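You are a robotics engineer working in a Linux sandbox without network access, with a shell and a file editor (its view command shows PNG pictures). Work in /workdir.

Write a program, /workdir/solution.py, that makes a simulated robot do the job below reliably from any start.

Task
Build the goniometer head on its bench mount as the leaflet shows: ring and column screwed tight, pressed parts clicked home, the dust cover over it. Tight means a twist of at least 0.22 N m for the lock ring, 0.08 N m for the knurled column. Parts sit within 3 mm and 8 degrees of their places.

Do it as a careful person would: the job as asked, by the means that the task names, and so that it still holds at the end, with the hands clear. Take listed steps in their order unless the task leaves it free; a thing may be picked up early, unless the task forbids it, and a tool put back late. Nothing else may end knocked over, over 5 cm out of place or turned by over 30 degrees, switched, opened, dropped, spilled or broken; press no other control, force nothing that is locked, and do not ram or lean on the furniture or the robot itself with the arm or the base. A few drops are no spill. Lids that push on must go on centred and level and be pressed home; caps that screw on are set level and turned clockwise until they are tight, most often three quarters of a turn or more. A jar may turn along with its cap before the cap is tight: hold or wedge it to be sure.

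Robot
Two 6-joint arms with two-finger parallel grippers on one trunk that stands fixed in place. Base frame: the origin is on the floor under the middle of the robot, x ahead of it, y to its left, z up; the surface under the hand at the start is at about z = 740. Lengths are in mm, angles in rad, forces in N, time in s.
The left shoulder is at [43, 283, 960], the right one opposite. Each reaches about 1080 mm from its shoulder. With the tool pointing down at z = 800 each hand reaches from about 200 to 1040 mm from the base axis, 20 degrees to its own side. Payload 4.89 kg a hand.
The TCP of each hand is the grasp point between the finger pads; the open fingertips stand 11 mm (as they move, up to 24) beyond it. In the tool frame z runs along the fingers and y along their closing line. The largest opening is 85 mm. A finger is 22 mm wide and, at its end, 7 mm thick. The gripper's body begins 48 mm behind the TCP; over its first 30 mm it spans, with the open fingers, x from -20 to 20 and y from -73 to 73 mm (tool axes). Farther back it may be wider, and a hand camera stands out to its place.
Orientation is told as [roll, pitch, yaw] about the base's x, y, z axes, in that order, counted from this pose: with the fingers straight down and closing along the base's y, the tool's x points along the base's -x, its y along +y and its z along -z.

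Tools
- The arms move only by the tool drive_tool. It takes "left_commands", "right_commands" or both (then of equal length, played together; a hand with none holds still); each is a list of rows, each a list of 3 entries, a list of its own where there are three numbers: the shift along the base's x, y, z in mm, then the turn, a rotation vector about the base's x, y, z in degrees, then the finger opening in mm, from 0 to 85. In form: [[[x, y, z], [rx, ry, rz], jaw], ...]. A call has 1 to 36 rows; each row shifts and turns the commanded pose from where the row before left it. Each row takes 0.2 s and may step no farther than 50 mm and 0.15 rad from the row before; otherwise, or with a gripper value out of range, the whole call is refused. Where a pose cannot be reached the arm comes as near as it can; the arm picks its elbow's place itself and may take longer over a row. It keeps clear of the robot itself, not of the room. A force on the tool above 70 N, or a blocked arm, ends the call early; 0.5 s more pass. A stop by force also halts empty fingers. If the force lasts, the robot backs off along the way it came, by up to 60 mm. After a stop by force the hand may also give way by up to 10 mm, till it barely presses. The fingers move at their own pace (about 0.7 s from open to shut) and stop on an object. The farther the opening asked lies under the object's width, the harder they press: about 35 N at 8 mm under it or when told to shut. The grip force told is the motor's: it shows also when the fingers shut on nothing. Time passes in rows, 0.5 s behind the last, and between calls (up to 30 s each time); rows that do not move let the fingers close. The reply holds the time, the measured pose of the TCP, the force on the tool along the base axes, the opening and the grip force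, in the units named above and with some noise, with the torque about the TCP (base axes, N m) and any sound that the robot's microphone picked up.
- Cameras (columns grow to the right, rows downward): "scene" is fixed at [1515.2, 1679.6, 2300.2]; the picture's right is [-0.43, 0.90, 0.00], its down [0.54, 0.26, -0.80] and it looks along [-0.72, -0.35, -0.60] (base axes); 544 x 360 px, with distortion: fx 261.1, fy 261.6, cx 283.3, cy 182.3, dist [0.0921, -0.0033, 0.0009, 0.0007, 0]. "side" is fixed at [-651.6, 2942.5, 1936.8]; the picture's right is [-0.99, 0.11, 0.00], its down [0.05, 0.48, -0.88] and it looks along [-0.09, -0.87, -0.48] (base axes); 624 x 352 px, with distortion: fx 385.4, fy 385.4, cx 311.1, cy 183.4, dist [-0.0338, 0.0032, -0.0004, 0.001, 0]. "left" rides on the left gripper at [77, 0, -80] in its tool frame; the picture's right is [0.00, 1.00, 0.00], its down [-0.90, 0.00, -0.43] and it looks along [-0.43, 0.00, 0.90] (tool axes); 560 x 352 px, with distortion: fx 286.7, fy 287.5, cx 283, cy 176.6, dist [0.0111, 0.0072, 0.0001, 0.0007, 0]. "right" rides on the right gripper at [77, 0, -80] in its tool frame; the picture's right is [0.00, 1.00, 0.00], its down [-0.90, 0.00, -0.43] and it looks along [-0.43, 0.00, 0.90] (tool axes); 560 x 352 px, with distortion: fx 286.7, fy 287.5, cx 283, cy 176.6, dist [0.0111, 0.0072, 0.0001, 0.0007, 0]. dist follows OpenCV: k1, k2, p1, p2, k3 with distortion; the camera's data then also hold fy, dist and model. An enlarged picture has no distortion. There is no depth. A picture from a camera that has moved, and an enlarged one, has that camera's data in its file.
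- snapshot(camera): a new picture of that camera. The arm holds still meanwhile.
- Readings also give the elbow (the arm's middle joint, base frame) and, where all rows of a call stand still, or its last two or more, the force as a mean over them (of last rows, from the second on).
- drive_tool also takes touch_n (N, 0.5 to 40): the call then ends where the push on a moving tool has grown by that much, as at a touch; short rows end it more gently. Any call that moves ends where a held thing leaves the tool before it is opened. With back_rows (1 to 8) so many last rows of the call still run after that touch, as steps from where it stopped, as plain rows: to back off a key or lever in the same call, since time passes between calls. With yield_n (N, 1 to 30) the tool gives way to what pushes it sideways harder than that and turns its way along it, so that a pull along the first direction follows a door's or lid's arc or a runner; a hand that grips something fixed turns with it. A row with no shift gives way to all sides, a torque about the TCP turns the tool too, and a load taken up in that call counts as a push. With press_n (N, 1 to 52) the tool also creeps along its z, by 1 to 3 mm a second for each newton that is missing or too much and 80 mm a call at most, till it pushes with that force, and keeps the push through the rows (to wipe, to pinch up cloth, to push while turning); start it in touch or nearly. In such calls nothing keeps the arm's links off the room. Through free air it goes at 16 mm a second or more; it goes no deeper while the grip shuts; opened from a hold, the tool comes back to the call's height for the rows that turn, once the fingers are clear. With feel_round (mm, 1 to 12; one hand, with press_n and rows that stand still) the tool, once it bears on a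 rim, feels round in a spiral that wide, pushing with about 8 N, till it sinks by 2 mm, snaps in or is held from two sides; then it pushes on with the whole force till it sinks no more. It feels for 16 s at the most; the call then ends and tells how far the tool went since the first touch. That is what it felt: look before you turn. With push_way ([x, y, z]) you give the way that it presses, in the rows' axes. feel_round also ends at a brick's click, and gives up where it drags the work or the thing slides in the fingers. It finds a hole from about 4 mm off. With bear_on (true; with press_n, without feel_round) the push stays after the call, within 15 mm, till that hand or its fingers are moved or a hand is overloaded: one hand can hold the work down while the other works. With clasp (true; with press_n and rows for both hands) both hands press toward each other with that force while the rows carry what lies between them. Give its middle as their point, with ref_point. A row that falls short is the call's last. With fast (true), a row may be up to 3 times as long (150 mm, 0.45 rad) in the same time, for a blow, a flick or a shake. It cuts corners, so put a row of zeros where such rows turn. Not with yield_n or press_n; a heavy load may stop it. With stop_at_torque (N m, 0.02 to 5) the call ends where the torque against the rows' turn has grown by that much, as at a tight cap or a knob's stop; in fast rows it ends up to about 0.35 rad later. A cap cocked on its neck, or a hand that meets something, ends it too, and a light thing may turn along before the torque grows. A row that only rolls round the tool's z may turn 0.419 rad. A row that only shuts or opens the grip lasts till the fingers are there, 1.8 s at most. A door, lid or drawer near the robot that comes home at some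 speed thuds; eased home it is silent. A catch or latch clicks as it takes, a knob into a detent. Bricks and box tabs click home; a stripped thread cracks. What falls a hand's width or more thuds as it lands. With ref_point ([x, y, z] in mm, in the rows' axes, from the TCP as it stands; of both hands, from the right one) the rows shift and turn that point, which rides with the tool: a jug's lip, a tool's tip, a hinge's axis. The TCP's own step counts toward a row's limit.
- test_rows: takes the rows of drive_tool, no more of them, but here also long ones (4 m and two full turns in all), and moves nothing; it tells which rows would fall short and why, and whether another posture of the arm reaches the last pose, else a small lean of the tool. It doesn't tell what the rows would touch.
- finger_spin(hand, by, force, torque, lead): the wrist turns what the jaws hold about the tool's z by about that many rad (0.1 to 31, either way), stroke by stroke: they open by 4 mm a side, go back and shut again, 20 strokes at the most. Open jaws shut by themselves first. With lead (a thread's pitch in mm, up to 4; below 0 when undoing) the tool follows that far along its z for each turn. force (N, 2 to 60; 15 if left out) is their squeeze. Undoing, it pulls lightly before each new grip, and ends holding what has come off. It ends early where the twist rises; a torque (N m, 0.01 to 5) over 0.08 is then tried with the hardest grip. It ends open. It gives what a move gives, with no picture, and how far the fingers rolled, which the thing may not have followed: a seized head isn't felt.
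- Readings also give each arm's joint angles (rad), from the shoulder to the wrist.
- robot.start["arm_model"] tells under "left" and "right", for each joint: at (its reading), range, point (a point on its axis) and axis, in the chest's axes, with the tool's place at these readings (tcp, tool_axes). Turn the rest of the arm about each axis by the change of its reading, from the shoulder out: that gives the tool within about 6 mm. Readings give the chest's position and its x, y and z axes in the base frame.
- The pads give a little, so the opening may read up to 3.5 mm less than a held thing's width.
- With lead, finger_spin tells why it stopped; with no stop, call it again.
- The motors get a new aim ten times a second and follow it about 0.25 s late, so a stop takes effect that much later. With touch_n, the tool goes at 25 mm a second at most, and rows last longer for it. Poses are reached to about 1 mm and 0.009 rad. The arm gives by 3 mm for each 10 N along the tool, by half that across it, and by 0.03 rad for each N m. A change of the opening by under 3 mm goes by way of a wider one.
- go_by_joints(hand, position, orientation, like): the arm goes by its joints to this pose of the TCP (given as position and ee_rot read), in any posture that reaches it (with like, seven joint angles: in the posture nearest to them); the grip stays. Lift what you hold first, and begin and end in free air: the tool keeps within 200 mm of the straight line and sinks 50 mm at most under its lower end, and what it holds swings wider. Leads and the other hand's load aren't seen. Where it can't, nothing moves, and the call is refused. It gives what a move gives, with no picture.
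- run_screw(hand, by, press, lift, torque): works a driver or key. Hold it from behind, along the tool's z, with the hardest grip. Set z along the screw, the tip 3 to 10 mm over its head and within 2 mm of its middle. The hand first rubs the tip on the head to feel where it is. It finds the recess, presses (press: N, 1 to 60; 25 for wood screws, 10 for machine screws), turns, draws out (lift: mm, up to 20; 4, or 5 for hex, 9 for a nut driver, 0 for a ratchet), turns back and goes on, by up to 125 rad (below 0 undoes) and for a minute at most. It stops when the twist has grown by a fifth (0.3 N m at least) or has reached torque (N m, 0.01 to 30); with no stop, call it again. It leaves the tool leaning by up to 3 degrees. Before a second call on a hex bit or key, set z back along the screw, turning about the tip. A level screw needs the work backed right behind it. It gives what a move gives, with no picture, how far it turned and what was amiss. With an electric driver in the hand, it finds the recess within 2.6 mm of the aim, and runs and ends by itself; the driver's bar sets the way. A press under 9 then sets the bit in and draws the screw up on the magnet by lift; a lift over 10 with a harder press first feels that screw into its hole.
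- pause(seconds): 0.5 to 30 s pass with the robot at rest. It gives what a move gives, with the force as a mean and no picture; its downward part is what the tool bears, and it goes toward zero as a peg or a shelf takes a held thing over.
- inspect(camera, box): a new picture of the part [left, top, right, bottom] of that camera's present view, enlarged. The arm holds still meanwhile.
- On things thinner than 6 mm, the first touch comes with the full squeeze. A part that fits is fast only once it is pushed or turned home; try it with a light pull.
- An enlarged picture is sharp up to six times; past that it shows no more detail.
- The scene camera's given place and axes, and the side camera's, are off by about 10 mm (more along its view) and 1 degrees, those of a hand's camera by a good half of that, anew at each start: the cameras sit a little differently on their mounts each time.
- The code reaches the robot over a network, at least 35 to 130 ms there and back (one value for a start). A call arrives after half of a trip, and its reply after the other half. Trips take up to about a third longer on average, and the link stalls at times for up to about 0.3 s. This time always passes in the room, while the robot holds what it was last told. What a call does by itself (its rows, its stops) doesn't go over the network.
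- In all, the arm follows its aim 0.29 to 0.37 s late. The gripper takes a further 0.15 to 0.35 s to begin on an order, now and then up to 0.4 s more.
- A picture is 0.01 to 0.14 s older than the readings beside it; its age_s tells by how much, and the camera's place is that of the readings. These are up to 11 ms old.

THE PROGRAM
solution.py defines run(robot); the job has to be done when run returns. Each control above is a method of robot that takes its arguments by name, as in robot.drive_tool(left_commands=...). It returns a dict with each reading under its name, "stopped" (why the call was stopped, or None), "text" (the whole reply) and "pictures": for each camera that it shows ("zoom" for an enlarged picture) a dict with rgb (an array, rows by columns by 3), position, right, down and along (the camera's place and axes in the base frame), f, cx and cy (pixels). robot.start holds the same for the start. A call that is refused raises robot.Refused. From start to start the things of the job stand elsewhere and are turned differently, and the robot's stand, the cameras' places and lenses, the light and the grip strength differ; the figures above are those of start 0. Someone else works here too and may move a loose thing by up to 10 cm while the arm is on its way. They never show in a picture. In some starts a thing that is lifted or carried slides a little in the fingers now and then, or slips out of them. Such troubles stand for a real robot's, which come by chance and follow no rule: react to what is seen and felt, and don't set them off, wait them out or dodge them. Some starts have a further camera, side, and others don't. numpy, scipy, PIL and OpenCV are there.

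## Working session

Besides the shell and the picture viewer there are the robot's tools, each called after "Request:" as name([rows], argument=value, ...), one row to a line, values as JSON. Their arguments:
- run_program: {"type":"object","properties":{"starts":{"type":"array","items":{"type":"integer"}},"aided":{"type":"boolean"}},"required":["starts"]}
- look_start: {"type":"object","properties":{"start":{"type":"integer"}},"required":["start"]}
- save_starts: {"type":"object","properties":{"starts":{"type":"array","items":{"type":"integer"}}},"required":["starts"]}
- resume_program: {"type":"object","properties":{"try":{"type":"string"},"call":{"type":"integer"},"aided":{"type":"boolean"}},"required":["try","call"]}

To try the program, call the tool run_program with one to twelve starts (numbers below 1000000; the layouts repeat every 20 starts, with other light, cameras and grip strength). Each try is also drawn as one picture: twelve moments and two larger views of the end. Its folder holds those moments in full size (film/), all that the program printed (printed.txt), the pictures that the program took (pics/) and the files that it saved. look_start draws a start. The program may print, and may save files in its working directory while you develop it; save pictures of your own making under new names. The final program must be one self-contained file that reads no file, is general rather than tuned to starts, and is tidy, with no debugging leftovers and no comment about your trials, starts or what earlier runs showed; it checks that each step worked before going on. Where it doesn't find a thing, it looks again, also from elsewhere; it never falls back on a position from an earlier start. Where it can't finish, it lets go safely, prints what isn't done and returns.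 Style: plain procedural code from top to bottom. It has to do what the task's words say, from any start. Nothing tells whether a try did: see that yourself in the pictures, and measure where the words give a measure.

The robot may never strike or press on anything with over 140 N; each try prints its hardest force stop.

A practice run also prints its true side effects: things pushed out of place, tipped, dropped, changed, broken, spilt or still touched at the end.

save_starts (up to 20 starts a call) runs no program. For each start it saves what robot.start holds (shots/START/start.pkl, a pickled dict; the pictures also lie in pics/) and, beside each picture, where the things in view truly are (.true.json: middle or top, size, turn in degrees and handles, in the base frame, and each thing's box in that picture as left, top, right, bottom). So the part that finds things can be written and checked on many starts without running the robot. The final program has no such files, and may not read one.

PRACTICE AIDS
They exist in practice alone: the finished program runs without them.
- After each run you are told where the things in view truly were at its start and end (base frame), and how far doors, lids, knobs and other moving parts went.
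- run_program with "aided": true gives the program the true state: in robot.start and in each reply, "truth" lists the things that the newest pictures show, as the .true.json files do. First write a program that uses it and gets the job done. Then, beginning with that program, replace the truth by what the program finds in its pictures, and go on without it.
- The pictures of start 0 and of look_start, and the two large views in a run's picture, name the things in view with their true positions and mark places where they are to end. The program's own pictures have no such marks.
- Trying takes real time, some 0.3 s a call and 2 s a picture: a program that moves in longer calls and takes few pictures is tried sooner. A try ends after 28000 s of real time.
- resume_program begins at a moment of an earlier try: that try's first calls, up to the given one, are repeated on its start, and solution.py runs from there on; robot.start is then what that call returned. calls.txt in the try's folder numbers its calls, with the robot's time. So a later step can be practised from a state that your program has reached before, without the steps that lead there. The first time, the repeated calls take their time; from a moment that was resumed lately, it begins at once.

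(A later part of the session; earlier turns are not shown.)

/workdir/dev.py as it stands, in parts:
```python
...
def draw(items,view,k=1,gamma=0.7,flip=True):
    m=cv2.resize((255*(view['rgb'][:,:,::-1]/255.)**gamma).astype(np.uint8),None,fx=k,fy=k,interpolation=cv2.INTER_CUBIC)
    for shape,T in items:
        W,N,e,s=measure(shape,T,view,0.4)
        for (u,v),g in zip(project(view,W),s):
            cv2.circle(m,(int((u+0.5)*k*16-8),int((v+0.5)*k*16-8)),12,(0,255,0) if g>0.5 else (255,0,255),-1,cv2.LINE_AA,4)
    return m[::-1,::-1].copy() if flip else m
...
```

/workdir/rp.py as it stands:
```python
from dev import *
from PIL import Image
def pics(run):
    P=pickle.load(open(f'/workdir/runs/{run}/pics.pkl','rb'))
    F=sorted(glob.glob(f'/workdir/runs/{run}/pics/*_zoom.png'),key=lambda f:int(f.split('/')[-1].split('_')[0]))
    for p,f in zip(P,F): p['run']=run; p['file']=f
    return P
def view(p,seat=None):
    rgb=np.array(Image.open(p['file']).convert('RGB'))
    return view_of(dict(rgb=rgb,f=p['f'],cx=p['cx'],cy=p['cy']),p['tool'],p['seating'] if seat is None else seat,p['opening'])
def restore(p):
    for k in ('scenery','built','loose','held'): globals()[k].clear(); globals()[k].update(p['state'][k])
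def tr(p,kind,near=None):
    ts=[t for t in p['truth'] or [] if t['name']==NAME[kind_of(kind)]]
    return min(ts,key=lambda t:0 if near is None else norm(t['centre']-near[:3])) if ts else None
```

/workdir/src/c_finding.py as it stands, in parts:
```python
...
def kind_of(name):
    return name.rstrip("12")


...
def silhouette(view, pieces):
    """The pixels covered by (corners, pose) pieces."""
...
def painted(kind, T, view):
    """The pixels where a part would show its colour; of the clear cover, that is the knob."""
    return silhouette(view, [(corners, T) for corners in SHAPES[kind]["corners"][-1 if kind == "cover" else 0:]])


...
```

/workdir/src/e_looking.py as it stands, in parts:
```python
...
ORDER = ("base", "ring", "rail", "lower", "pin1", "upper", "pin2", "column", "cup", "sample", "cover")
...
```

Request:
run_program(starts=[220,226,229,234,236,237,238,223], aided=true)

```text
start 220: the program ran to its end; ended at 989 s after 556 calls; force stops 0; side effects: none; picture: runs/017_start220/film.png
truly, at the start (base frame, mm): head base middle [526.0, 31.0, 755.0], turned 156.0 degrees; lower slide middle [779.0, 134.0, 757.0], turned 102.0 degrees; upper slide middle [718.0, 73.0, 758.0], turned 125.0 degrees; orange sample pin middle [620.0, -280.0, 771.0], turned -90.0 degrees; dust cover middle [550.0, -354.0, 824.0], turned 177.0 degrees; lock ring middle [681.0, 221.0, 756.0], turned -49.0 degrees; rail plate middle [806.0, 199.0, 755.0], turned -25.0 degrees; stop pin middle [541.0, -237.0, 755.0], turned -103.0 degrees; stop pin middle [628.0, -232.0, 763.0], turned 50.0 degrees; knurled column middle [861.0, -354.0, 755.0], turned 112.0 degrees; pin cup middle [840.0, -2.0, 749.0], turned -88.0 degrees; bench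 mount middle [670.0, -30.0, 767.0], turned -90.0 degrees; goniometer head board middle [690.0, -30.0, 752.0], turned -90.0 degrees
truly, at the end (base frame, mm): head base middle [671.0, -31.0, 795.0], turned -91.0 degrees; lower slide middle [667.0, -30.0, 821.0], turned -91.0 degrees; upper slide middle [671.0, -30.0, 833.0], turned -92.0 degrees; orange sample pin middle [671.0, -31.0, 880.0], turned -102.0 degrees; dust cover middle [671.0, -30.0, 840.0], turned 176.0 degrees; lock ring middle [671.0, -30.0, 782.0], turned -113.0 degrees; rail plate middle [671.0, -27.0, 811.0], turned -90.0 degrees; stop pin middle [649.0, -30.0, 832.0], turned -100.0 degrees; stop pin middle [671.0, -9.0, 820.0], turned -25.0 degrees; knurled column middle [671.0, -30.0, 850.0], turned 114.0 degrees; pin cup middle [671.0, -30.0, 866.0], turned -17.0 degrees; bench mount middle [671.0, -30.0, 767.0], turned -91.0 degrees; goniometer head board middle [690.0, -30.0, 752.0], turned -90.0 degrees; goniometer head leaflet middle [960.0, -29.0, 873.0], turned -92.0 degrees; teal t-shirt middle [429.0, 722.0, 764.0]; laundry basket middle [535.0, 725.0, 785.0], turned 0.0 degrees
truly, parts that move: brown carton back top flap turns from 90 (shut) to 0 (open) degrees: 0 at the start, 0 to 0 on the way, 0 at the end; brown carton left top flap turns from 90 (shut) to 0 (open) degrees: 0 at the start, 0 to 0 on the way, 0 at the end
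column: it is not where it was
The head is built and covered.

start 226: the program ran to its end; ended at 1159 s after 631 calls; force stops 0; side effects: none; picture: runs/017_start226/film.png
truly, at the start (base frame, mm): head base middle [769.0, 219.0, 763.0], turned -116.0 degrees; lower slide middle [565.0, 156.0, 757.0], turned 90.0 degrees; upper slide middle [495.0, 119.0, 755.0], turned 130.0 degrees; orange sample pin middle [570.0, -280.0, 771.0], turned -90.0 degrees; dust cover middle [732.0, -189.0, 828.0], turned 168.0 degrees; lock ring middle [610.0, 73.0, 756.0], turned 74.0 degrees; rail plate middle [498.0, 223.0, 753.0], turned -139.0 degrees; stop pin middle [495.0, -227.0, 746.0], turned 90.0 degrees; stop pin middle [790.0, -82.0, 746.0], turned 90.0 degrees; knurled column middle [525.0, 6.0, 763.0], turned -161.0 degrees; pin cup middle [670.0, -362.0, 747.0], turned -102.0 degrees; bench mount middle [620.0, -30.0, 767.0], turned -90.0 degrees; goniometer head board middle [640.0, -30.0, 752.0], turned -90.0 degrees; goniometer head leaflet middle [906.0, -57.0, 873.0], turned -92.0 degrees
truly, at the end (base frame, mm): head base middle [621.0, -31.0, 795.0], turned -91.0 degrees; lower slide middle [617.0, -31.0, 821.0], turned -92.0 degrees; upper slide middle [621.0, -31.0, 833.0], turned -92.0 degrees; orange sample pin middle [621.0, -31.0, 880.0], turned -94.0 degrees; dust cover middle [732.0, -189.0, 828.0], turned 168.0 degrees; lock ring middle [621.0, -31.0, 782.0], turned 43.0 degrees; rail plate middle [621.0, -27.0, 811.0], turned -91.0 degrees; stop pin middle [599.0, -30.0, 832.0], turned -31.0 degrees; stop pin middle [621.0, -9.0, 820.0], turned 26.0 degrees; knurled column middle [621.0, -31.0, 850.0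], turned -157.0 degrees; pin cup middle [621.0, -31.0, 866.0], turned -179.0 degrees; bench mount middle [621.0, -31.0, 767.0], turned -91.0 degrees; goniometer head board middle [640.0, -30.0, 752.0], turned -90.0 degrees
truly, parts that move: brown carton back top flap turns from 90 (shut) to 0 (open) degrees: 0 at the start, 0 to 0 on the way, 0 at the end; brown carton front top flap turns from 90 (shut) to 0 (open) degrees: 0 at the start, 0 to 0 on the way, 0 at the end
rail: it has left the fingers
pin1: it is not where it was
pin1: it has slid in the fingers
Stopped: LookupError('sample')
Not done: sample, cover

start 229: the program ran to its end; ended at 1193 s after 634 calls; force stops 0; side effects: none; picture: runs/017_start229/film.png
truly, at the start (base frame, mm): head base middle [662.0, 151.0, 763.0], turned -112.0 degrees; lower slide middle [773.0, 147.0, 757.0], turned -140.0 degrees; upper slide middle [582.0, 327.0, 758.0], turned 125.0 degrees; orange sample pin middle [620.0, -230.0, 771.0], turned -90.0 degrees; dust cover middle [854.0, -281.0, 824.0], turned 57.0 degrees; lock ring middle [706.0, 288.0, 756.0], turned -33.0 degrees; rail plate middle [777.0, 255.0, 755.0], turned -71.0 degrees; stop pin middle [614.0, 115.0, 763.0], turned 52.0 degrees; stop pin middle [573.0, -308.0, 746.0], turned 180.0 degrees; knurled column middle [620.0, -284.0, 763.0], turned -28.0 degrees; pin cup middle [804.0, 5.0, 755.0], turned 131.0 degrees; bench mount middle [670.0, 20.0, 767.0], turned -90.0 degrees; goniometer head board middle [690.0, 20.0, 752.0], turned -90.0 degrees
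truly, at the end (base frame, mm): head base middle [670.0, 19.0, 795.0], turned -92.0 degrees; lower slide middle [666.0, 20.0, 821.0], turned -92.0 degrees; upper slide middle [670.0, 19.0, 833.0], turned -93.0 degrees; orange sample pin middle [669.0, 19.0, 880.0], turned -93.0 degrees; dust cover middle [671.0, 19.0, 840.0], turned 56.0 degrees; lock ring middle [670.0, 20.0, 782.0], turned -46.0 degrees; rail plate middle [670.0, 23.0, 811.0], turned -91.0 degrees; stop pin middle [671.0, 41.0, 820.0], turned -10.0 degrees; stop pin middle [649.0, 20.0, 832.0], turned -97.0 degrees; knurled column middle [670.0, 19.0, 850.0], turned -17.0 degrees; pin cup middle [670.0, 19.0, 866.0], turned 135.0 degrees; bench mount middle [670.0, 20.0, 767.0], turned -91.0 degrees; goniometer head board middle [690.0, 20.0, 752.0], turned -90.0 degrees; goniometer head leaflet middle [943.0, 34.0, 873.0], turned -90.0 degrees
ring: it is not where it was
The head is built and covered.

start 234: the program ran to its end; ended at 1387 s after 772 calls; force stops 0; side effects: none; picture: runs/017_start234/film.png
truly, at the start (base frame, mm): head base middle [742.0, 12.0, 763.0], turned 6.0 degrees; lower slide middle [755.0, 236.0, 756.0], turned 113.0 degrees; upper slide middle [604.0, 14.0, 758.0], turned 95.0 degrees; orange sample pin middle [570.0, -330.0, 771.0], turned -90.0 degrees; dust cover middle [786.0, -343.0, 826.0], turned 179.0 degrees; lock ring middle [528.0, 102.0, 756.0], turned -1.0 degrees; rail plate middle [504.0, -260.0, 753.0], turned 97.0 degrees; stop pin middle [581.0, -232.0, 763.0], turned 126.0 degrees; stop pin middle [539.0, -109.0, 763.0], turned -117.0 degrees; knurled column middle [792.0, -217.0, 751.0], turned 95.0 degrees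; pin cup middle [690.0, -283.0, 755.0], turned 65.0 degrees; bench mount middle [620.0, -80.0, 767.0], turned -90.0 degrees; goniometer head board middle [640.0, -80.0, 752.0], turned -90.0 degrees
truly, at the end (base frame, mm): head base middle [620.0, -80.0, 795.0], turned -88.0 degrees; lower slide middle [616.0, -80.0, 821.0], turned -91.0 degrees; upper slide middle [619.0, -80.0, 833.0], turned 88.0 degrees; orange sample pin middle [619.0, -80.0, 880.0], turned -94.0 degrees; dust cover middle [620.0, -81.0, 840.0], turned 178.0 degrees; lock ring middle [620.0, -80.0, 782.0], turned -22.0 degrees; stop pin middle [620.0, -59.0, 820.0], turned 53.0 degrees; stop pin middle [598.0, -80.0, 832.0], turned -116.0 degrees; knurled column middle [619.0, -80.0, 850.0], turned 126.0 degrees; pin cup middle [619.0, -80.0, 866.0], turned 74.0 degrees
truly, parts that move: brown carton back top flap turns from 90 (shut) to 0 (open) degrees: 0 at the start, 0 to 0 on the way, 0 at the end; brown carton front top flap turns from 90 (shut) to 0 (open) degrees: 0 at the start, 0 to 0 on the way, 0 at the end
base: it is not where it was
ring: it is not where it was
Stopped: LookupError('cover')
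Not done: cover

start 236: the program ran to its end; ended at 1012 s after 567 calls; force stops 0; side effects: none; picture: runs/017_start236/film.png
truly, at the start (base frame, mm): head base middle [594.0, 164.0, 763.0], turned -169.0 degrees; lower slide middle [749.0, 243.0, 757.0], turned 56.0 degrees; dust cover middle [579.0, -407.0, 820.0], turned -1.0 degrees; lock ring middle [673.0, 186.0, 756.0], turned 146.0 degrees; rail plate middle [733.0, -123.0, 755.0], turned -75.0 degrees; stop pin middle [486.0, -105.0, 746.0], turned -89.0 degrees; knurled column middle [479.0, 58.0, 755.0], turned -83.0 degrees; pin cup middle [518.0, 37.0, 755.0], turned 19.0 degrees; bench mount middle [620.0, -30.0, 767.0], turned -90.0 degrees; goniometer head board middle [640.0, -30.0, 752.0], turned -90.0 degrees; goniometer head leaflet middle [890.0, -86.0, 873.0], turned -89.0 degrees
truly, at the end (base frame, mm): head base middle [621.0, -31.0, 795.0], turned -90.0 degrees; lower slide middle [617.0, -30.0, 821.0], turned -92.0 degrees; upper slide middle [621.0, -30.0, 833.0], turned 89.0 degrees; dust cover middle [579.0, -407.0, 820.0], turned -1.0 degrees; lock ring middle [621.0, -31.0, 782.0], turned 113.0 degrees; rail plate middle [621.0, -27.0, 811.0], turned -90.0 degrees; stop pin middle [621.0, -9.0, 820.0], turned 1.0 degrees; stop pin middle [600.0, -30.0, 832.0], turned -72.0 degrees; knurled column middle [621.0, -30.0, 850.0], turned -74.0 degrees; pin cup middle [620.0, -30.0, 866.0], turned 12.0 degrees; bench mount middle [621.0, -31.0, 767.0], turned -90.0 degrees; goniometer head board middle [640.0, -30.0, 752.0], turned -90.0 degrees
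truly, parts that move: brown carton back bottom flap turns from 90 (shut) to 0 (open) degrees: 0 at the start, 0 to 0 on the way, 0 at the end; brown carton back wall turns from 90 (shut) to 0 (open) degrees: 178 at the start, 178 to 178 on the way, 178 at the end; brown carton left bottom flap turns from 90 (shut) to 0 (open) degrees: 0 at the start, 0 to 0 on the way, 0 at the end; brown carton left wall turns from 90 (shut) to 0 (open) degrees: 2 at the start, 2 to 2 on the way, 2 at the end
pin2: the arm was stopped on its way
pin2: the arm was stopped on its way
Stopped: LookupError('sample')
Not done: sample, cover

start 237: the program ran to its end; ended at 1172 s after 662 calls; force stops 0; side effects: none; picture: runs/017_start237/film.png
truly, at the start (base frame, mm): head base middle [543.0, -73.0, 759.0], turned -91.0 degrees; lower slide middle [587.0, 342.0, 755.0], turned 117.0 degrees; upper slide middle [600.0, 110.0, 758.0], turned 27.0 degrees; orange sample pin middle [605.0, -130.0, 767.0], turned -105.0 degrees; dust cover middle [789.0, -207.0, 828.0], turned -108.0 degrees; lock ring middle [789.0, 121.0, 756.0], turned 168.0 degrees; rail plate middle [767.0, -72.0, 755.0], turned 8.0 degrees; stop pin middle [523.0, 102.0, 755.0], turned -46.0 degrees; stop pin middle [518.0, -199.0, 755.0], turned 98.0 degrees; knurled column middle [707.0, -60.0, 763.0], turned 100.0 degrees; pin cup middle [679.0, -234.0, 755.0], turned -152.0 degrees; bench mount middle [670.0, 20.0, 767.0], turned -90.0 degrees; goniometer head board middle [690.0, 20.0, 752.0], turned -90.0 degrees; goniometer head leaflet middle [943.0, 102.0, 873.0], turned -88.0 degrees
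truly, at the end (base frame, mm): head base middle [672.0, 20.0, 795.0], turned -87.0 degrees; lower slide middle [668.0, 20.0, 821.0], turned -90.0 degrees; upper slide middle [672.0, 20.0, 833.0], turned -92.0 degrees; orange sample pin middle [672.0, 20.0, 880.0], turned -108.0 degrees; dust cover middle [672.0, 19.0, 840.0], turned -107.0 degrees; lock ring middle [672.0, 20.0, 782.0], turned 143.0 degrees; rail plate middle [672.0, 24.0, 811.0], turned -89.0 degrees; stop pin middle [672.0, 41.0, 820.0], turned -93.0 degrees; stop pin middle [651.0, 20.0, 832.0], turned 88.0 degrees; knurled column middle [672.0, 20.0, 850.0], turned 119.0 degrees; pin cup middle [672.0, 20.0, 866.0], turned -143.0 degrees; bench mount middle [672.0, 20.0, 767.0], turned -89.0 degrees; goniometer head board middle [690.0, 20.0, 752.0], turned -90.0 degrees; goniometer head leaflet middle [943.0, 102.0, 873.0], turned -88.0 degrees
ring: it is not where it was
lower: it has left the fingers
lower: it would not go home
upper: it has left the fingers
The head is built and covered.

start 238: the program ran to its end; ended at 1007 s after 561 calls; force stops 0; side effects: none; picture: runs/017_start238/film.png
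truly, at the start (base frame, mm): head base middle [752.0, -121.0, 763.0], turned -8.0 degrees; lower slide middle [581.0, 316.0, 757.0], turned -70.0 degrees; upper slide middle [471.0, 143.0, 750.0], turned 158.0 degrees; orange sample pin middle [620.0, -230.0, 771.0], turned -90.0 degrees; dust cover middle [781.0, -264.0, 828.0], turned -169.0 degrees; lock ring middle [549.0, 29.0, 754.0], turned 169.0 degrees; rail plate middle [782.0, 26.0, 755.0], turned -43.0 degrees; stop pin middle [653.0, -81.0, 763.0], turned 44.0 degrees; stop pin middle [851.0, -269.0, 755.0], turned 136.0 degrees; knurled column middle [615.0, -308.0, 755.0], turned 16.0 degrees; pin cup middle [505.0, -145.0, 747.0], turned 55.0 degrees; bench mount middle [670.0, 20.0, 767.0], turned -90.0 degrees; goniometer head board middle [690.0, 20.0, 752.0], turned -90.0 degrees
truly, at the end (base frame, mm): head base middle [670.0, 20.0, 795.0], turned -91.0 degrees; lower slide middle [666.0, 20.0, 821.0], turned -92.0 degrees; upper slide middle [669.0, 20.0, 833.0], turned -94.0 degrees; orange sample pin middle [669.0, 20.0, 880.0], turned -86.0 degrees; dust cover middle [670.0, 20.0, 840.0], turned -169.0 degrees; lock ring middle [670.0, 20.0, 782.0], turned 144.0 degrees; rail plate middle [670.0, 24.0, 811.0], turned -91.0 degrees; stop pin middle [670.0, 41.0, 820.0], turned -30.0 degrees; stop pin middle [648.0, 21.0, 832.0], turned -30.0 degrees; knurled column middle [669.0, 20.0, 850.0], turned 14.0 degrees; pin cup middle [669.0, 20.0, 866.0], turned 68.0 degrees; bench mount middle [670.0, 20.0, 767.0], turned -90.0 degrees; goniometer head board middle [690.0, 20.0, 752.0], turned -90.0 degrees; goniometer head leaflet middle [947.0, 35.0, 873.0], turned -88.0 degrees
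truly, parts that move: brown carton back top flap turns from 90 (shut) to 0 (open) degrees: 0 at the start, 0 to 0 on the way, 0 at the end
rail: it has left the fingers
The head is built and covered.

start 223: the program ran to its end; ended at 882 s after 466 calls; force stops 0; side effects: none; picture: runs/017_start223/film.png
truly, at the start (base frame, mm): head base middle [715.0, -120.0, 763.0], turned 93.0 degrees; lower slide middle [453.0, 126.0, 756.0], turned -45.0 degrees; upper slide middle [448.0, -17.0, 755.0], turned 167.0 degrees; orange sample pin middle [520.0, -230.0, 771.0], turned -90.0 degrees; dust cover middle [425.0, -225.0, 824.0], turned 98.0 degrees; lock ring middle [689.0, 136.0, 756.0], turned -90.0 degrees; rail plate middle [528.0, 195.0, 755.0], turned -9.0 degrees; stop pin middle [694.0, -54.0, 763.0], turned -128.0 degrees; stop pin middle [482.0, 58.0, 763.0], turned -15.0 degrees; knurled column middle [690.0, -320.0, 755.0], turned 88.0 degrees; pin cup middle [449.0, -136.0, 750.0], turned -122.0 degrees; bench mount middle [570.0, 20.0, 767.0], turned -90.0 degrees; goniometer head board middle [590.0, 20.0, 752.0], turned -90.0 degrees
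truly, at the end (base frame, mm): head base middle [570.0, 20.0, 795.0], turned -90.0 degrees; lower slide middle [566.0, 20.0, 821.0], turned -89.0 degrees; upper slide middle [570.0, 20.0, 833.0], turned 91.0 degrees; orange sample pin middle [570.0, 20.0, 880.0], turned -137.0 degrees; dust cover middle [570.0, 20.0, 840.0], turned 98.0 degrees; lock ring middle [570.0, 20.0, 782.0], turned -117.0 degrees; rail plate middle [570.0, 24.0, 811.0], turned -90.0 degrees; stop pin middle [549.0, 20.0, 832.0], turned -128.0 degrees; stop pin middle [570.0, 42.0, 820.0], turned -78.0 degrees; knurled column middle [570.0, 20.0, 850.0], turned 87.0 degrees; pin cup middle [570.0, 20.0, 866.0], turned -127.0 degrees; bench mount middle [570.0, 20.0, 767.0], turned -90.0 degrees; goniometer head board middle [590.0, 20.0, 752.0], turned -90.0 degrees; goniometer head leaflet middle [851.0, 52.0, 873.0], turned -91.0 degrees
truly, parts that move: brown carton back wall turns from 90 (shut) to 0 (open) degrees: 178 at the start, 178 to 178 on the way, 178 at the end; brown carton back top flap turns from 90 (shut) to 0 (open) degrees: 0 at the start, 0 to 0 on the way, 0 at the end; brown carton left bottom flap turns from 90 (shut) to 0 (open) degrees: 0 at the start, 0 to 0 on the way, 0 at the end
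The head is built and covered.
```

```bash
cd /workdir; awk 'NR%12==1' mem.txt | head -20; for s in 226 234 236; do echo == $s; grep -E "=identify|=pick|=has_slid|=where_on_head|=insert|=slide_on|@fit_on|@survey|@nudge|@wiggle|@set_aside|^ *!" runs/017_start$s/log.txt | sed -n '/fit_on sample/,$p' | cut -c1-170; done
```

```text
01:15 382 17/1.0 14/0.6 4/25.0 3/0.0 3/0.0 3/0.0 3/0.0 2/0.0 1/0.0
01:21 2701 364/17.2 357/16.9 346/11.3 341/11.0 341/11.5 339/18.0 335/16.9 305/10.2 21/0.6
01:27 2918 411/19.7 400/21.2 400/21.2 392/19.6 385/19.9 376/21.1 363/19.5 192/18.8 21/0.6
01:33 1842 333/21.7 333/29.8 232/25.9 205/14.5 196/20.3 192/14.4 174/16.7 158/14.3 21/0.6
01:39 2236 404/31.4 376/16.0 343/18.2 333/16.4 233/29.4 196/14.9 193/11.3 158/11.2 21/0.6
01:45 1824 334/13.3 319/27.1 236/28.0 196/13.4 193/10.0 190/13.0 174/18.4 159/9.2 21/0.6
01:51 1954 335/13.1 333/18.1 319/22.6 236/23.6 196/11.4 190/11.4 173/10.0 159/8.0 21/0.6
01:57 1787 320/19.7 318/13.1 236/20.9 196/13.7 191/12.3 175/17.3 174/9.1 159/7.5 21/0.6
02:03 1578 321/18.4 319/12.5 237/19.0 198/12.9 191/11.2 176/15.8 21/0.6 17/1.0 16/0.4
02:09 1136 321/16.7 238/17.2 198/12.0 176/15.8 18/0.6 17/1.0 15/0.3 15/0.3 15/0.3
02:15 844 321/17.6 238/19.2 17/1.0 16/0.6 15/0.4 15/0.3 4/0.0 4/0.0 4/0.0
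02:21 563 238/20.8 17/1.0 15/0.4 15/0.6 4/0.0 4/0.0 3/0.0 3/0.0 3/0.0
== 226
@fit_on sample t1032 call 532
 =identify sample [570.0 -279.9 760.0] y1.1 t0.0 ERR[0.0 0.1 -0.5] dyaw1.1 tilt0/0 cpu2
 =pick True held [-1.3 -0.0 28.7] [0.0 -0.0 0.0] ERR[0.7 -0.4 -1.1] dyaw2.1 tilt0/0 cpu0
  =has_slid False held [-1.3 -0.0 28.7] [0.0 -0.0 0.0] ERR[0.7 -0.6 -0.2] dyaw1.5 tilt0/1 cpu0
  =has_slid False held [-1.3 -0.0 28.7] [0.0 -0.0 0.0] ERR[0.5 -0.5 -0.5] dyaw1.5 tilt0/1 cpu0
 =insert True cpu1
 =where_on_head None cpu1
 @survey 
 @survey 
 @survey 
!fit_on LookupError('sample')
== 234
@fit_on sample t1042 call 576
 =identify sample [570.2 -330.3 760.0] y3.0 t0.0 ERR[0.2 -0.3 -0.5] dyaw3.0 tilt0/0 cpu1
 =pick True held [-0.6 -0.2 29.4] [0.0 -0.0 -0.0] ERR[1.0 -0.7 -0.5] dyaw3.2 tilt0/1 cpu0
  =has_slid False held [-0.6 -0.2 29.4] [0.0 -0.0 -0.0] ERR[0.0 -0.0 -0.8] dyaw3.3 tilt0/1 cpu0
  =has_slid False held [-0.6 -0.2 29.4] [0.0 -0.0 -0.0] ERR[0.5 -0.6 -0.3] dyaw2.8 tilt0/1 cpu0
 =insert True cpu1
 =where_on_head [-0.0 -0.0 -1.1] truth: ERR[0.3 -0.3 -0.5] dyaw2.7 tilt0/0 cpu1
@fit_on cover t1084 call 602
 =identify cover [769.8 -342.9 748.3] y0.0 t11.7 ERR[0.1 0.1 0.6] dyaw91.0 tilt12/12 cpu5
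 =pick True held [-0.3 -0.3 170.6] [-0.0 -0.1 -0.0] ERR[0.2 0.5 0.3] dyaw91.0 tilt12/12 cpu1
  =has_slid False held [-0.6 -0.1 171.1] [0.0 -0.1 0.0] ERR[-0.5 0.0 -0.1] dyaw91.9 tilt0/1 cpu0
  =has_slid False held [0.2 -0.7 170.7] [0.2 0.1 -0.0] ERR[-0.5 -0.5 0.1] dyaw91.4 tilt0/0 cpu0
 =insert True cpu1
 =where_on_head None cpu1
 @survey 
 @survey 
 @survey 
!fit_on LookupError('cover')
== 236
@fit_on sample t858 call 466
 =identify sample [570.5 -280.3 760.0] y-2.3 t0.0 ERR[0.5 -0.3 -0.5] dyaw-2.3 tilt0/0 cpu2
 =pick True held [-0.6 0.0 29.9] [0.0 0.0 -0.0] ERR[0.3 -0.0 -0.2] dyaw-3.5 tilt0/0 cpu0
  =has_slid False held [-0.6 0.0 29.9] [0.0 0.0 -0.0] ERR[0.2 0.2 -0.4] dyaw-3.7 tilt0/0 cpu0
  =has_slid False held [-0.6 0.0 29.9] [0.0 0.0 -0.0] ERR[0.6 0.4 -0.7] dyaw-3.7 tilt0/0 cpu0
 =insert True cpu1
 =where_on_head None cpu1
 @survey 
 @survey 
 @survey 
!fit_on LookupError('sample')
```

View /workdir/runs/017_start220/film.png

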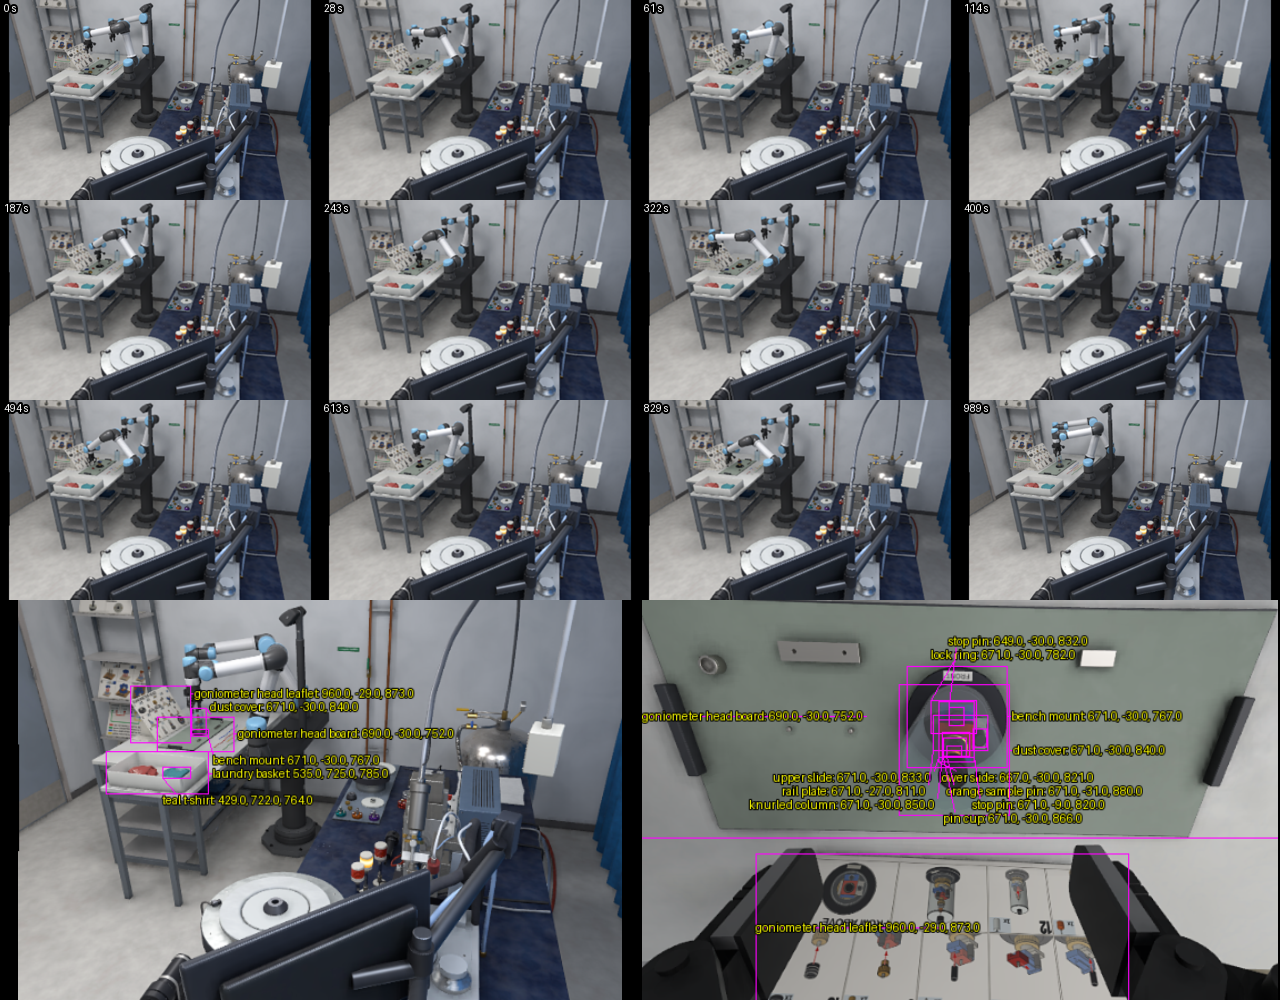

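```bash
cd /workdir && export OMP_NUM_THREADS=1 OPENBLAS_NUM_THREADS=1 && cat w5.py; cat L.sh
```

```text
from rp import *
import collections
R=collections.defaultdict(lambda:([],[]))
def score(name,v):
    shape,seat=SHAPES[kind_of(name)],seat_of(name)
    v=screened(v,'left',name)
    if name in RUNS: starts, slack = [frame(*(-far * RUNS[name])) for far in range(0, RUN_IN + 3, 3)], (1, 1, 0.005, 1e-4, 1e-4, 0.02)
    else: starts, slack = [frame(z=z) for z in (0, 2, 4, 6, 8)], (0.01, 0.01, 2, 1e-4, 1e-4, 0.02)
    T, match = max((fit(shape, seat @ start, [v], slack, (1.5, 1, 0.6, 0.5)) for start in starts), key=lambda f: f[1])
    body=silhouette(v,[(c,T) for c in shape['corners']])>0
    return match, colours(v)[COLOUR[kind_of(name)]][body].mean()
for run in sys.argv[1:]:
    P=pics(run); last={}
    for p in P:
        if 'where_on_head' in p['by']: last[p['cur']]=p
    for name,p in last.items():
        restore(p); v=view(p)
        R[name][0].append(score(name,v))
        nxt=ORDER[ORDER.index(name)+1]; built[name]=seat_of(name)
        R[nxt][1].append(score(nxt,v)); del built[name]
for k,(a,b) in R.items(): print(k,'there',' '.join('%.2f/%.2f'%x for x in a),'| absent',' '.join('%.2f/%.2f'%x for x in b))
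#!/bin/bash
# L.sh run part [from to]: compact log of one part's step
awk -v p="$2" '/^@fit_on/{on=($2==p)} on' runs/$1/log.txt | grep -v " pic " | sed -E 's/(left|right) joints allow.*\]//; s/ r\[-?0 -?0 -?0\]//; s/-0\.0([] ])/0\1/g; s/\.0([] ])/\1/g; s/ cpu[0-9]$//; s/  +/ /g; s/ t[0-9]+ / /; s/> \[[^]]*\] P/P/; s/d\[0 0 0\] //' | sed -n "${3:-1},${4:-9999}p" | cut -c1-170
```

```bash
cd /workdir && export OMP_NUM_THREADS=1 OPENBLAS_NUM_THREADS=1 && python3 - <<'P'
s=open('w5.py').read()
s=s.replace("body=silhouette(v,[(c,T) for c in shape['corners']])>0","body=painted(kind_of(name),T,v)>0")
s=s.replace("        nxt=ORDER","        if name in ('sample','cover'): IM[name].append(cv2.resize(draw([],v),None,fx=0.5,fy=0.5))\n        if name=='cover': continue\n        nxt=ORDER")
s=s.replace("def score","IM=collections.defaultdict(list)\ndef score")
s+="\nif len(IM['cover'])>3:\n    L=IM['sample'][:8]+IM['cover'][:8]; L+=[L[0]*0]*(-len(L)%4); L=[cv2.resize(m,(280,175)) for m in L]; cv2.imwrite('v.png',np.vstack([np.hstack(L[i:i+4]) for i in range(0,len(L),4)]))\n"
open('w5.py','w').write(s)
P
python3 w5.py $(cd runs; ls -d 017*)
```

```text
base there 0.75/0.93 0.75/0.88 0.72/0.96 0.64/0.95 0.67/0.84 0.75/0.95 0.62/0.93 0.76/0.93 | absent 
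ring there 0.73/0.67 0.70/0.70 0.70/0.70 0.73/0.72 0.66/0.72 0.72/0.68 0.76/0.70 0.75/0.72 | absent 0.26/0.00 0.22/0.00 0.25/0.00 0.23/0.00 0.26/0.00 0.28/0.00 0.26/0.00 0.24/0.00
rail there 0.69/0.97 0.65/0.97 0.65/0.83 0.69/0.97 0.55/0.90 0.73/0.97 0.46/0.96 0.71/0.97 | absent 0.18/0.41 0.18/0.38 0.18/0.40 0.18/0.38 0.16/0.39 0.19/0.36 0.20/0.37 0.18/0.34
lower there 0.75/0.94 0.74/0.97 0.73/0.93 0.76/0.93 0.72/0.92 0.76/0.98 0.75/0.97 0.77/0.97 | absent 0.29/0.00 0.27/0.00 0.14/0.00 0.25/0.00 0.46/0.00 0.28/0.00 0.36/0.00 0.26/0.00
pin1 there 0.60/0.92 0.67/0.97 0.56/0.91 0.79/0.97 0.79/0.94 0.68/0.95 0.81/0.96 0.70/0.95 | absent 0.00/0.00 0.16/0.16 0.00/0.00 0.00/0.00 0.00/0.00 0.15/0.15 0.13/0.18 0.12/0.17
upper there 0.82/0.91 0.87/0.88 0.76/0.91 0.79/0.93 0.83/0.87 0.82/0.92 0.88/0.87 0.83/0.92 | absent 0.40/0.00 0.32/0.00 0.47/0.00 0.32/0.00 0.27/0.00 0.52/0.00 0.41/0.00 0.28/0.00
pin2 there 0.43/0.91 0.86/0.90 0.60/0.90 0.82/0.89 0.80/0.91 0.95/0.89 0.45/0.87 0.94/0.87 | absent 0.12/0.06 0.11/0.00 0.16/0.01 0.11/0.00 0.11/0.00 0.19/0.15 0.11/0.00 0.11/0.00
column there 0.40/0.77 0.78/0.78 0.71/0.80 0.78/0.81 0.65/0.79 0.53/0.74 0.61/0.79 0.77/0.79 | absent 0.12/0.00 0.14/0.00 0.12/0.00 0.10/0.00 0.10/0.00 0.10/0.00 0.13/0.00 0.14/0.00
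cup there 0.43/0.91 0.52/0.91 0.48/0.93 0.59/0.93 0.55/0.92 0.56/0.94 0.54/0.92 0.67/0.93 | absent 0.30/0.01 0.25/0.01 0.21/0.00 0.25/0.00 0.18/0.00 0.19/0.00 0.21/0.01 0.29/0.00
sample there 0.67/0.80 0.55/0.83 0.59/0.82 0.25/0.82 0.60/0.84 0.41/0.82 0.33/0.83 0.30/0.84 | absent 0.23/0.00 0.28/0.00 0.17/0.00 0.28/0.00 0.24/0.00 0.20/0.00 0.22/0.00 0.21/0.00
cover there 0.27/0.99 0.78/0.99 0.16/0.96 0.15/0.96 0.39/0.98 0.38/0.98 | absent 0.09/nan 0.08/nan 0.13/nan 0.08/nan 0.08/nan 0.09/nan 0.10/nan 0.11/nan/workdir/w5.py:12: RuntimeWarning: Mean of empty slice.
  return match, colours(v)[COLOUR[kind_of(name)]][body].mean()
numpy/_core/_methods.py:144: RuntimeWarning: invalid value encountered in scalar divide
  ret = ret.dtype.type(ret / rcount)
```

View /workdir/v.png

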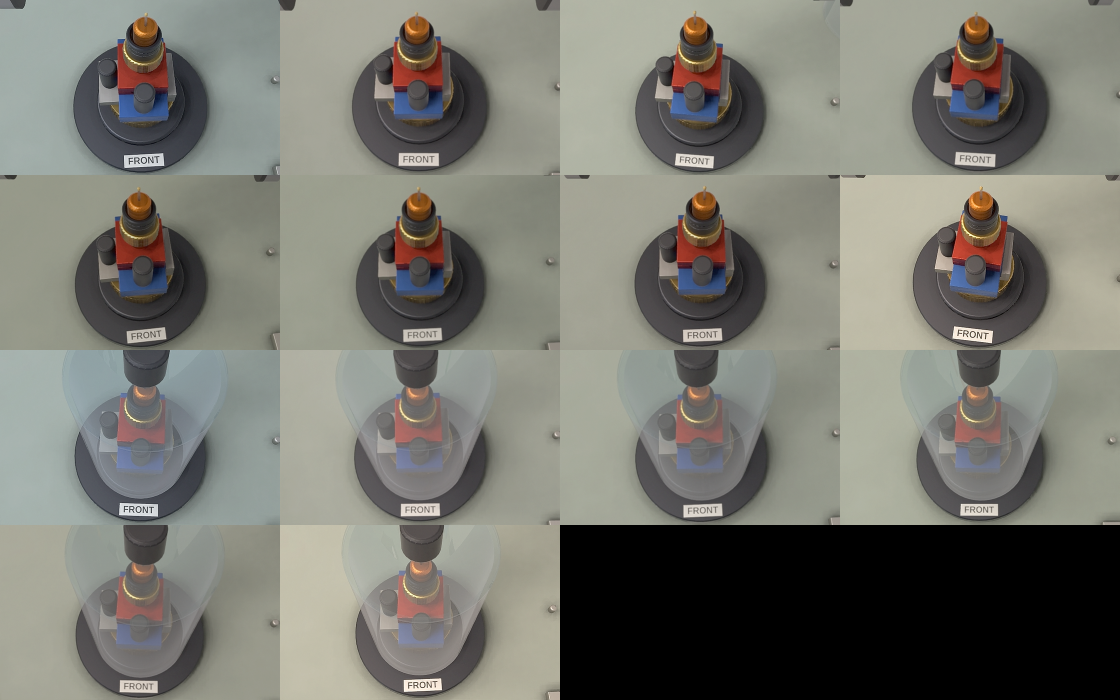

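```bash
cd /workdir && for n in base ring rail lower pin1 upper pin2 column cup sample cover; do echo -n "$n: "; for r in runs/017*; do awk -v p="$n" '/^@fit_on/{on=($2==p)} on && /=where_on_head/' $r/log.txt | sed -E 's/.*where_on_head //; s/ truth.*//; s/ cpu.*//; s/-?0\.0 /0 /g' | tr '\n' ' '; echo -n '| '; done; echo; done; for s in 220 226 229 234 236 237 238 223; do echo == $s; grep -E "@fit_on|@survey|@nudge|@wiggle|@set_aside|^ *!|LOST|feel_round|has_slid True|=pick False|=insert False|=slide_on False|=screw_tight False" runs/017_start$s/log.txt | sed -E 's/@fit_on ([a-z0-9]+) t([0-9]+).*/\1@\2/; s/.*feel_round.*/FEEL/; s/Setback//; s/#[0-9]+ LOST.*/LOST/; s/ +/ /g' | cut -c1-60 | tr '\n' ' '; echo; done
```

```text
base: [0 0 0.5] | [0 0 0.5] | [0 0 0.3] | [0 0 0.1] | [0 0 0.6] | [0 0 0.7] | [0 0 0.7] | [0 0 0.3] | 
ring: [0 0 4.2] [0 0 0.2] | [0 0 4.3] [0 0 0.2] | [0 0 4.2] [0 0 0.1] | [0 0 4.3] [0 0 0.4] | [0 0 4.2] [0 0 0.3] | [0 0 4.2] [0 0 0.2] | [0 0 4.4] [0 0 0.4] | [0 0 4.4] [0 0 0.3] | 
rail: [0 0 0.5] | [0 0 0.4] | None [0 0 -0.3] | [0 0 0.3] | [-0.1 0 0.1] | [0 0 0.3] | [0 0 -0.2] | [0 0 0.2] | 
lower: [0.4 -0.4 -0.0] | [0.1 0 0.0] | [0.1 -0.2 0.0] | [0.2 -0.2 0.0] | [0.4 -0.2 0.0] | [0.4 -0.4 0.0] | [0.2 -0.2 0.0] | [0.1 0 0.0] | 
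pin1: [0 0 0.8] | [0 0 0.4] | [0 0 -0.2] | [0 0 0.9] | [0 0 0.4] | [0 0 0.2] | [0 0 0.8] | [0 0 0.3] | 
upper: [0.7 0.7 -0.0] | [0.6 0 -0.0] | [0.7 0 -0.0] | [0.4 0.2 -0.0] | [0.9 0.6 -0.0] | [0.7 0.3 -0.0] | [1.0 -0.1 -0.0] | [0.5 0.7 -0.0] | 
pin2: [0 0 0.2] | [0 0 0.6] | [0 0 0.5] | [0 0 0.3] | [0 0 0.8] | [0 0 0.5] | [0 0 0.3] | [0 0 0.1] | 
column: [0 0 3.8] [0 0 0.9] | [0 0 3.3] [0 0 0.7] | [0 0 3.8] [0 0 0.1] | [0 0 5.3] [0 0 0.3] | [0 0 3.2] [0 0 0.5] | [0 0 6.2] [0 0 0.9] | [0 0 5.0] [0 0 1.0] | [0 0 5.1] [0 0 -0.2] | 
cup: [0 0 0.5] | [0 0 2.7] [0 0 1.9] | [0 0 -0.1] | [0 0 -0.4] | [0 0 -0.2] | [0 0 -0.6] | [0 0 -0.5] | [0 0 -0.5] | 
sample: [0 0 0.1] | [0 0 -0.6] | None | [0 0 -1.3] | [0 0 -1.1] | None | [0 0 -0.8] | [0 0 -1.0] | 
cover: [0 0 2.3] | [0 0 -0.5] | | [0 0 0.0] | None | | [0 0 -0.6] | [0 0 -1.2] | 
== 220
 @survey  base@114 ring@190 rail@316 lower@365 pin1@426 upper@478 pin2@542 column@597  !pick ('it is not where it was')  @survey  cup@804  @set_aside  sample@894 cover@942 
== 226
base@71 ring@160 rail@294  LOST  !insert ('it has left the fingers')  @survey  lower@418 pin1@488  @set_aside   !pick ('it is not where it was')  =has_slid True held [-12.9 0.4 41.4] [-0.0 -0.0 -0.0] ERR[-  !insert ('it has slid in the fingers')  @survey  upper@717 pin2@786 column@852 cup@983 sample@1032  @survey   @survey   @survey  !fit_on LookupError('sample') 
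== 229
 @survey  base@114 ring@197  !pick ('it is not where it was')  @survey  rail@452 lower@491 pin1@545 upper@603 pin2@672  @set_aside   =pick False cpu1  @set_aside  column@825 cup@956 sample@1006 cover@1050  @survey  
== 234
 @survey  base@114  !pick ('it is not where it was')  @survey  ring@317  !pick ('it is not where it was')  @survey  rail@531 lower@582 pin1@659 upper@719 pin2@785 column@844  @set_aside  cup@999 sample@1042 cover@1084  @survey   @survey   @survey  !fit_on LookupError('cover') 
== 236
base@70 ring@144 rail@283 lower@331 pin1@399 upper@464 pin2@531  @set_aside   !pick ('the arm was stopped on its way')  !pick ('the arm was stopped on its way')  @survey  column@701 cup@815 sample@858  @survey   @survey   @survey  !fit_on LookupError('sample') 
== 237
base@68  @wiggle  ring@153  !pick ('it is not where it was')  @survey  rail@361 lower@404  LOST  !pick ('it has left the fingers')  @survey   =slide_on False cpu1 pin1@647 upper@702  LOST  !pick ('it has left the fingers')  @survey  pin2@864 column@923 cup@1041 sample@1078 cover@1120 
== 238
base@66 ring@148 rail@290  LOST  !pick ('it has left the fingers')  @survey  lower@403 pin1@471 upper@527 pin2@590  @survey  column@747 cup@878 sample@916 cover@957 
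== 223
base@68 ring@158 rail@287 lower@335 pin1@394 upper@446 pin2@509 column@556 cup@675 FEEL  =has_slid True held [-8.4 0.1 18.7] [-0.0 -0.0 -0.0] ERR[-1  @nudge_home  sample@784 cover@829 
```

```bash
cd /workdir && ./L.sh 017_start226 rail 1 24; echo; ./L.sh 017_start238 rail 1 22; echo;  ./L.sh 017_start237 upper 1 22
```

```text
@fit_on rail call 146
 @identify rail [496.4 221.2 745.1] y-49.5 t11.7
 #147 l14 d[-174.2 158.6 135] r[-0 0 27] j85 > [439.6 132.5 991.2] F[0.4 -0.6 0.4] Mz0.02 op85.0/0 
 #149 l8 d[87.5 120.1 -1] j85 > [524.5 252.2 990] F[0.5 0 -0.2] Mz-0.03 op85.0/0 
 =identify rail [495.8 220.7 744.9] y-49.6 t11.3 ERR[-0.4 0.3 -0.5] dyaw-0.6 tilt11/12
 @plan rail
 =plan left w30+12 tip[0 1 1.2] yaw40/89 lean11/0
 @pick rail
 #151 l15 d[-40.5 -31.7 -181.5] r[-3 -12 40] j42 > [484.2 222.1 806.7] F[-0.5 0.5 -0.6] Mz0.01 op42.1/0 
 ~ [0.7, 0.7]
 #153 l4 d[4.8 -1 -23.9] j42 > [489.5 219.7 783.2] F[0.4 -0.4 0.1] Mz0.00 op42.7/0 
 #154 l3 d[-0.3 0.9 -0.1] j42 > [489.5 219.8 783.2] F[0.3 0 0] Mz0.01 op42.7/0 
 #155 l3 d[-0.3 0.9 -0.1] j42 > [488.9 221.3 783.3] F[-0.4 -0.7 -0.3] Mz0.00 op42.7/0 
 #156 l6 d[2.6 0.2 -13.2] j42 touch_n=4 > [491.2 221.2 770] F[-0.8 -0.6 0.5] Mz0.02 op42.0/0 
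 #157 l3 d[0.4 0 -0.4] j42 > [491.2 221.2 770] F[0 0 -1] Mz-0.01 op42.0/0 
 #158 l1 j0 > [491.3 221.1 770.2] F[-0.3 -0.1 0.6] Mz0.03 op29.8/29 
 ~ [0.75, 0.75]
 #160 l5 d[0 0 24] j0 > [490.8 221.3 793.8] F[-0.1 0.4 -0.5] Mz0.00 op29.8/29 
 =pick True held [0.7 0.2 25.6] [0 0 -0.2] ERR[-0.1 -0.1 0] dyaw-0.4 tilt11/11
 @insert 
 #161 LOST 0.0, 960] | chest axes: [[1.0, -0.0004, 0.0002], [0.0004, 1.0, -0.0001], [-0.0002, 0.0001, 1]] | stopped in row 14 (left hand): the held thing left the tool; t
 !insert Setback('it has left the fingers')
 @back_off 
 #162 l1 j8 > [607.9 34.6 852.1] F[-0.2 0 -0.2] Mz-0.02 op8.3/0 

@fit_on rail call 151
 @identify rail [784.9 23.7 748] y46.9 t0.0
 #152 l11 d[63.5 -87.5 135] r[0 -0 15] j85 > [724.6 -63.4 991.2] F[-0.5 0.3 -0.5] Mz0.01 op85.2/0 
 #154 l8 d[88.6 118.7 -1.4] j85 > [813.1 56.8 987.8] F[0.1 0 -0.1] Mz0.00 op85.2/0 
 =identify rail [785.1 23.2 748] y46.8 ERR[0 0.1 0] dyaw-0.2 tilt0/0
 @plan rail
 =plan left w49+12 tip[0 4.2 1.2] yaw46/0 lean0/0
 @pick rail
 #156 l15 d[-31 -30.7 -177.9] r[-0 0 46] j62 > [781.6 26.6 812.2] F[0.4 -0.3 -0.8] Mz-0.01 op62.0/0 
 ~ [0.75, 0.75]
 #158 l4 d[0.3 -0.4 -28.6] j62 > [782.1 24.5 781.9] F[0.1 0.3 -0.2] Mz0.01 op62.0/0 
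 #159 l3 d[-0.1 1.3 1.4] j62 > [782.1 25.4 782.9] F[-0.4 0.3 -0.1] Mz-0.02 op62.0/0 
 #160 l6 d[0 0 -13.5] j62 touch_n=4 > [783.3 25.8 770.3] F[0.4 -0.2 0] Mz0.06 op62.0/0 
 #161 l3 d[-1 0.4 -0.2] j62 > [782.1 25.3 770.2] F[0.3 0.2 0.5] Mz-0.05 op62.0/0 
 #162 l1 j0 > [782.1 25.3 770.2] F[0.2 0.5 0.1] Mz0.01 op50.2/36 
 ~ [0.74, 0.75]
 #164 LOST chest position: [0.1, 0.1, 960] | chest axes: [[1.0, 0.0, 0], [0.0, 1.0, 0], [0.0, 0.0, 1]] | stopped in row 5 (left hand): the held thing left the tool; the c
 !pick Setback('it has left the fingers')
 @back_off 
 #165 l1 j8 > [781.5 23.4 793.5] F[-0.1 -0.8 0.2] Mz0.02 op8.1/0 
 #166 l5 d[0 0.2 24] j8 > [781.4 22.4 817.4] F[0.4 0.6 1.2] Mz-0.05 op8.1/0 
 #167 l3 d[0 0 132.6] j8 > [782.4 24.6 950.8] F[-0.2 0.6 0.2] Mz-0.04 op8.1/0 

@fit_on upper call 391
 @identify upper [599.4 110.7 748] y117.2 t0.0
 #392 l15 d[-127.5 -29.8 110] r[-0 -0 63] j85 > [539.8 20.1 989.1] F[-0.4 0.1 0.2] Mz0.00 op84.8/0 
 #394 l8 d[90 120 0] j85 > [629.9 143 987.8] F[0.1 -0.6 0.2] Mz0.01 op84.8/0 
 =identify upper [600.5 109.9 748] y117.1 ERR[0.5 -0.1 0] dyaw0.1 tilt0/0
 @plan upper
 =plan left w30+12 tip[0 0 7.8] yaw27/-89 lean0/0
 @pick upper
 #396 l12 d[-29.4 -33.1 -168.5] r[-0 0 27] j42 > [599.4 106.8 821] F[-0.3 0.5 -0.1] Mz-0.02 op42.2/0 
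 ~ [0.87, 0.87]
 #398 l4 d[0.9 3.2 -27.8] j42 > [599 111.4 793.3] F[-0.5 0.6 -0.6] Mz-0.03 op42.2/0 
 #399 l3 d[0.9 -1.1 0] j42 > [600.2 110.5 793.2] F[-1.4 -0.1 0] Mz0.00 op42.2/0 
 #400 l6 d[0 0 -13.5] j42 touch_n=4 > [601.1 110.3 778.7] F[0.1 0.1 -1.1] Mz0.03 op42.2/0 
 #401 l3 d[-0.6 -0.3 0.4] j42 > [600 110.4 779.8] F[-0.5 -0.3 -0.1] Mz-0.02 op42.2/0 
 #402 l1 j0 > [600 110.3 779.9] F[0.8 -0.3 0.7] Mz-0.04 op29.9/39 
 ~ [0.74, 0.86]
 #404 LOST ] | right_elbow: [-72.5, -363.3, 1362.7] | 
 !pick Setback('it has left the fingers')
 @back_off 
 #405 l1 j14 > [600.5 109.3 803.4] F[0.1 0 -0.2] Mz-0.01 op14.0/0 
 #406 l5 d[0 -0.1 24] j14 > [599.4 109.4 827.6] F[-0.6 -0.2 -0.1] Mz0.03 op14.0/0 
 #407 l3 d[0 0 122.5] j14 > [602 110.8 950.2] F[0.7 -0.4 -0.4] Mz-0.02 op14.0/0 
```

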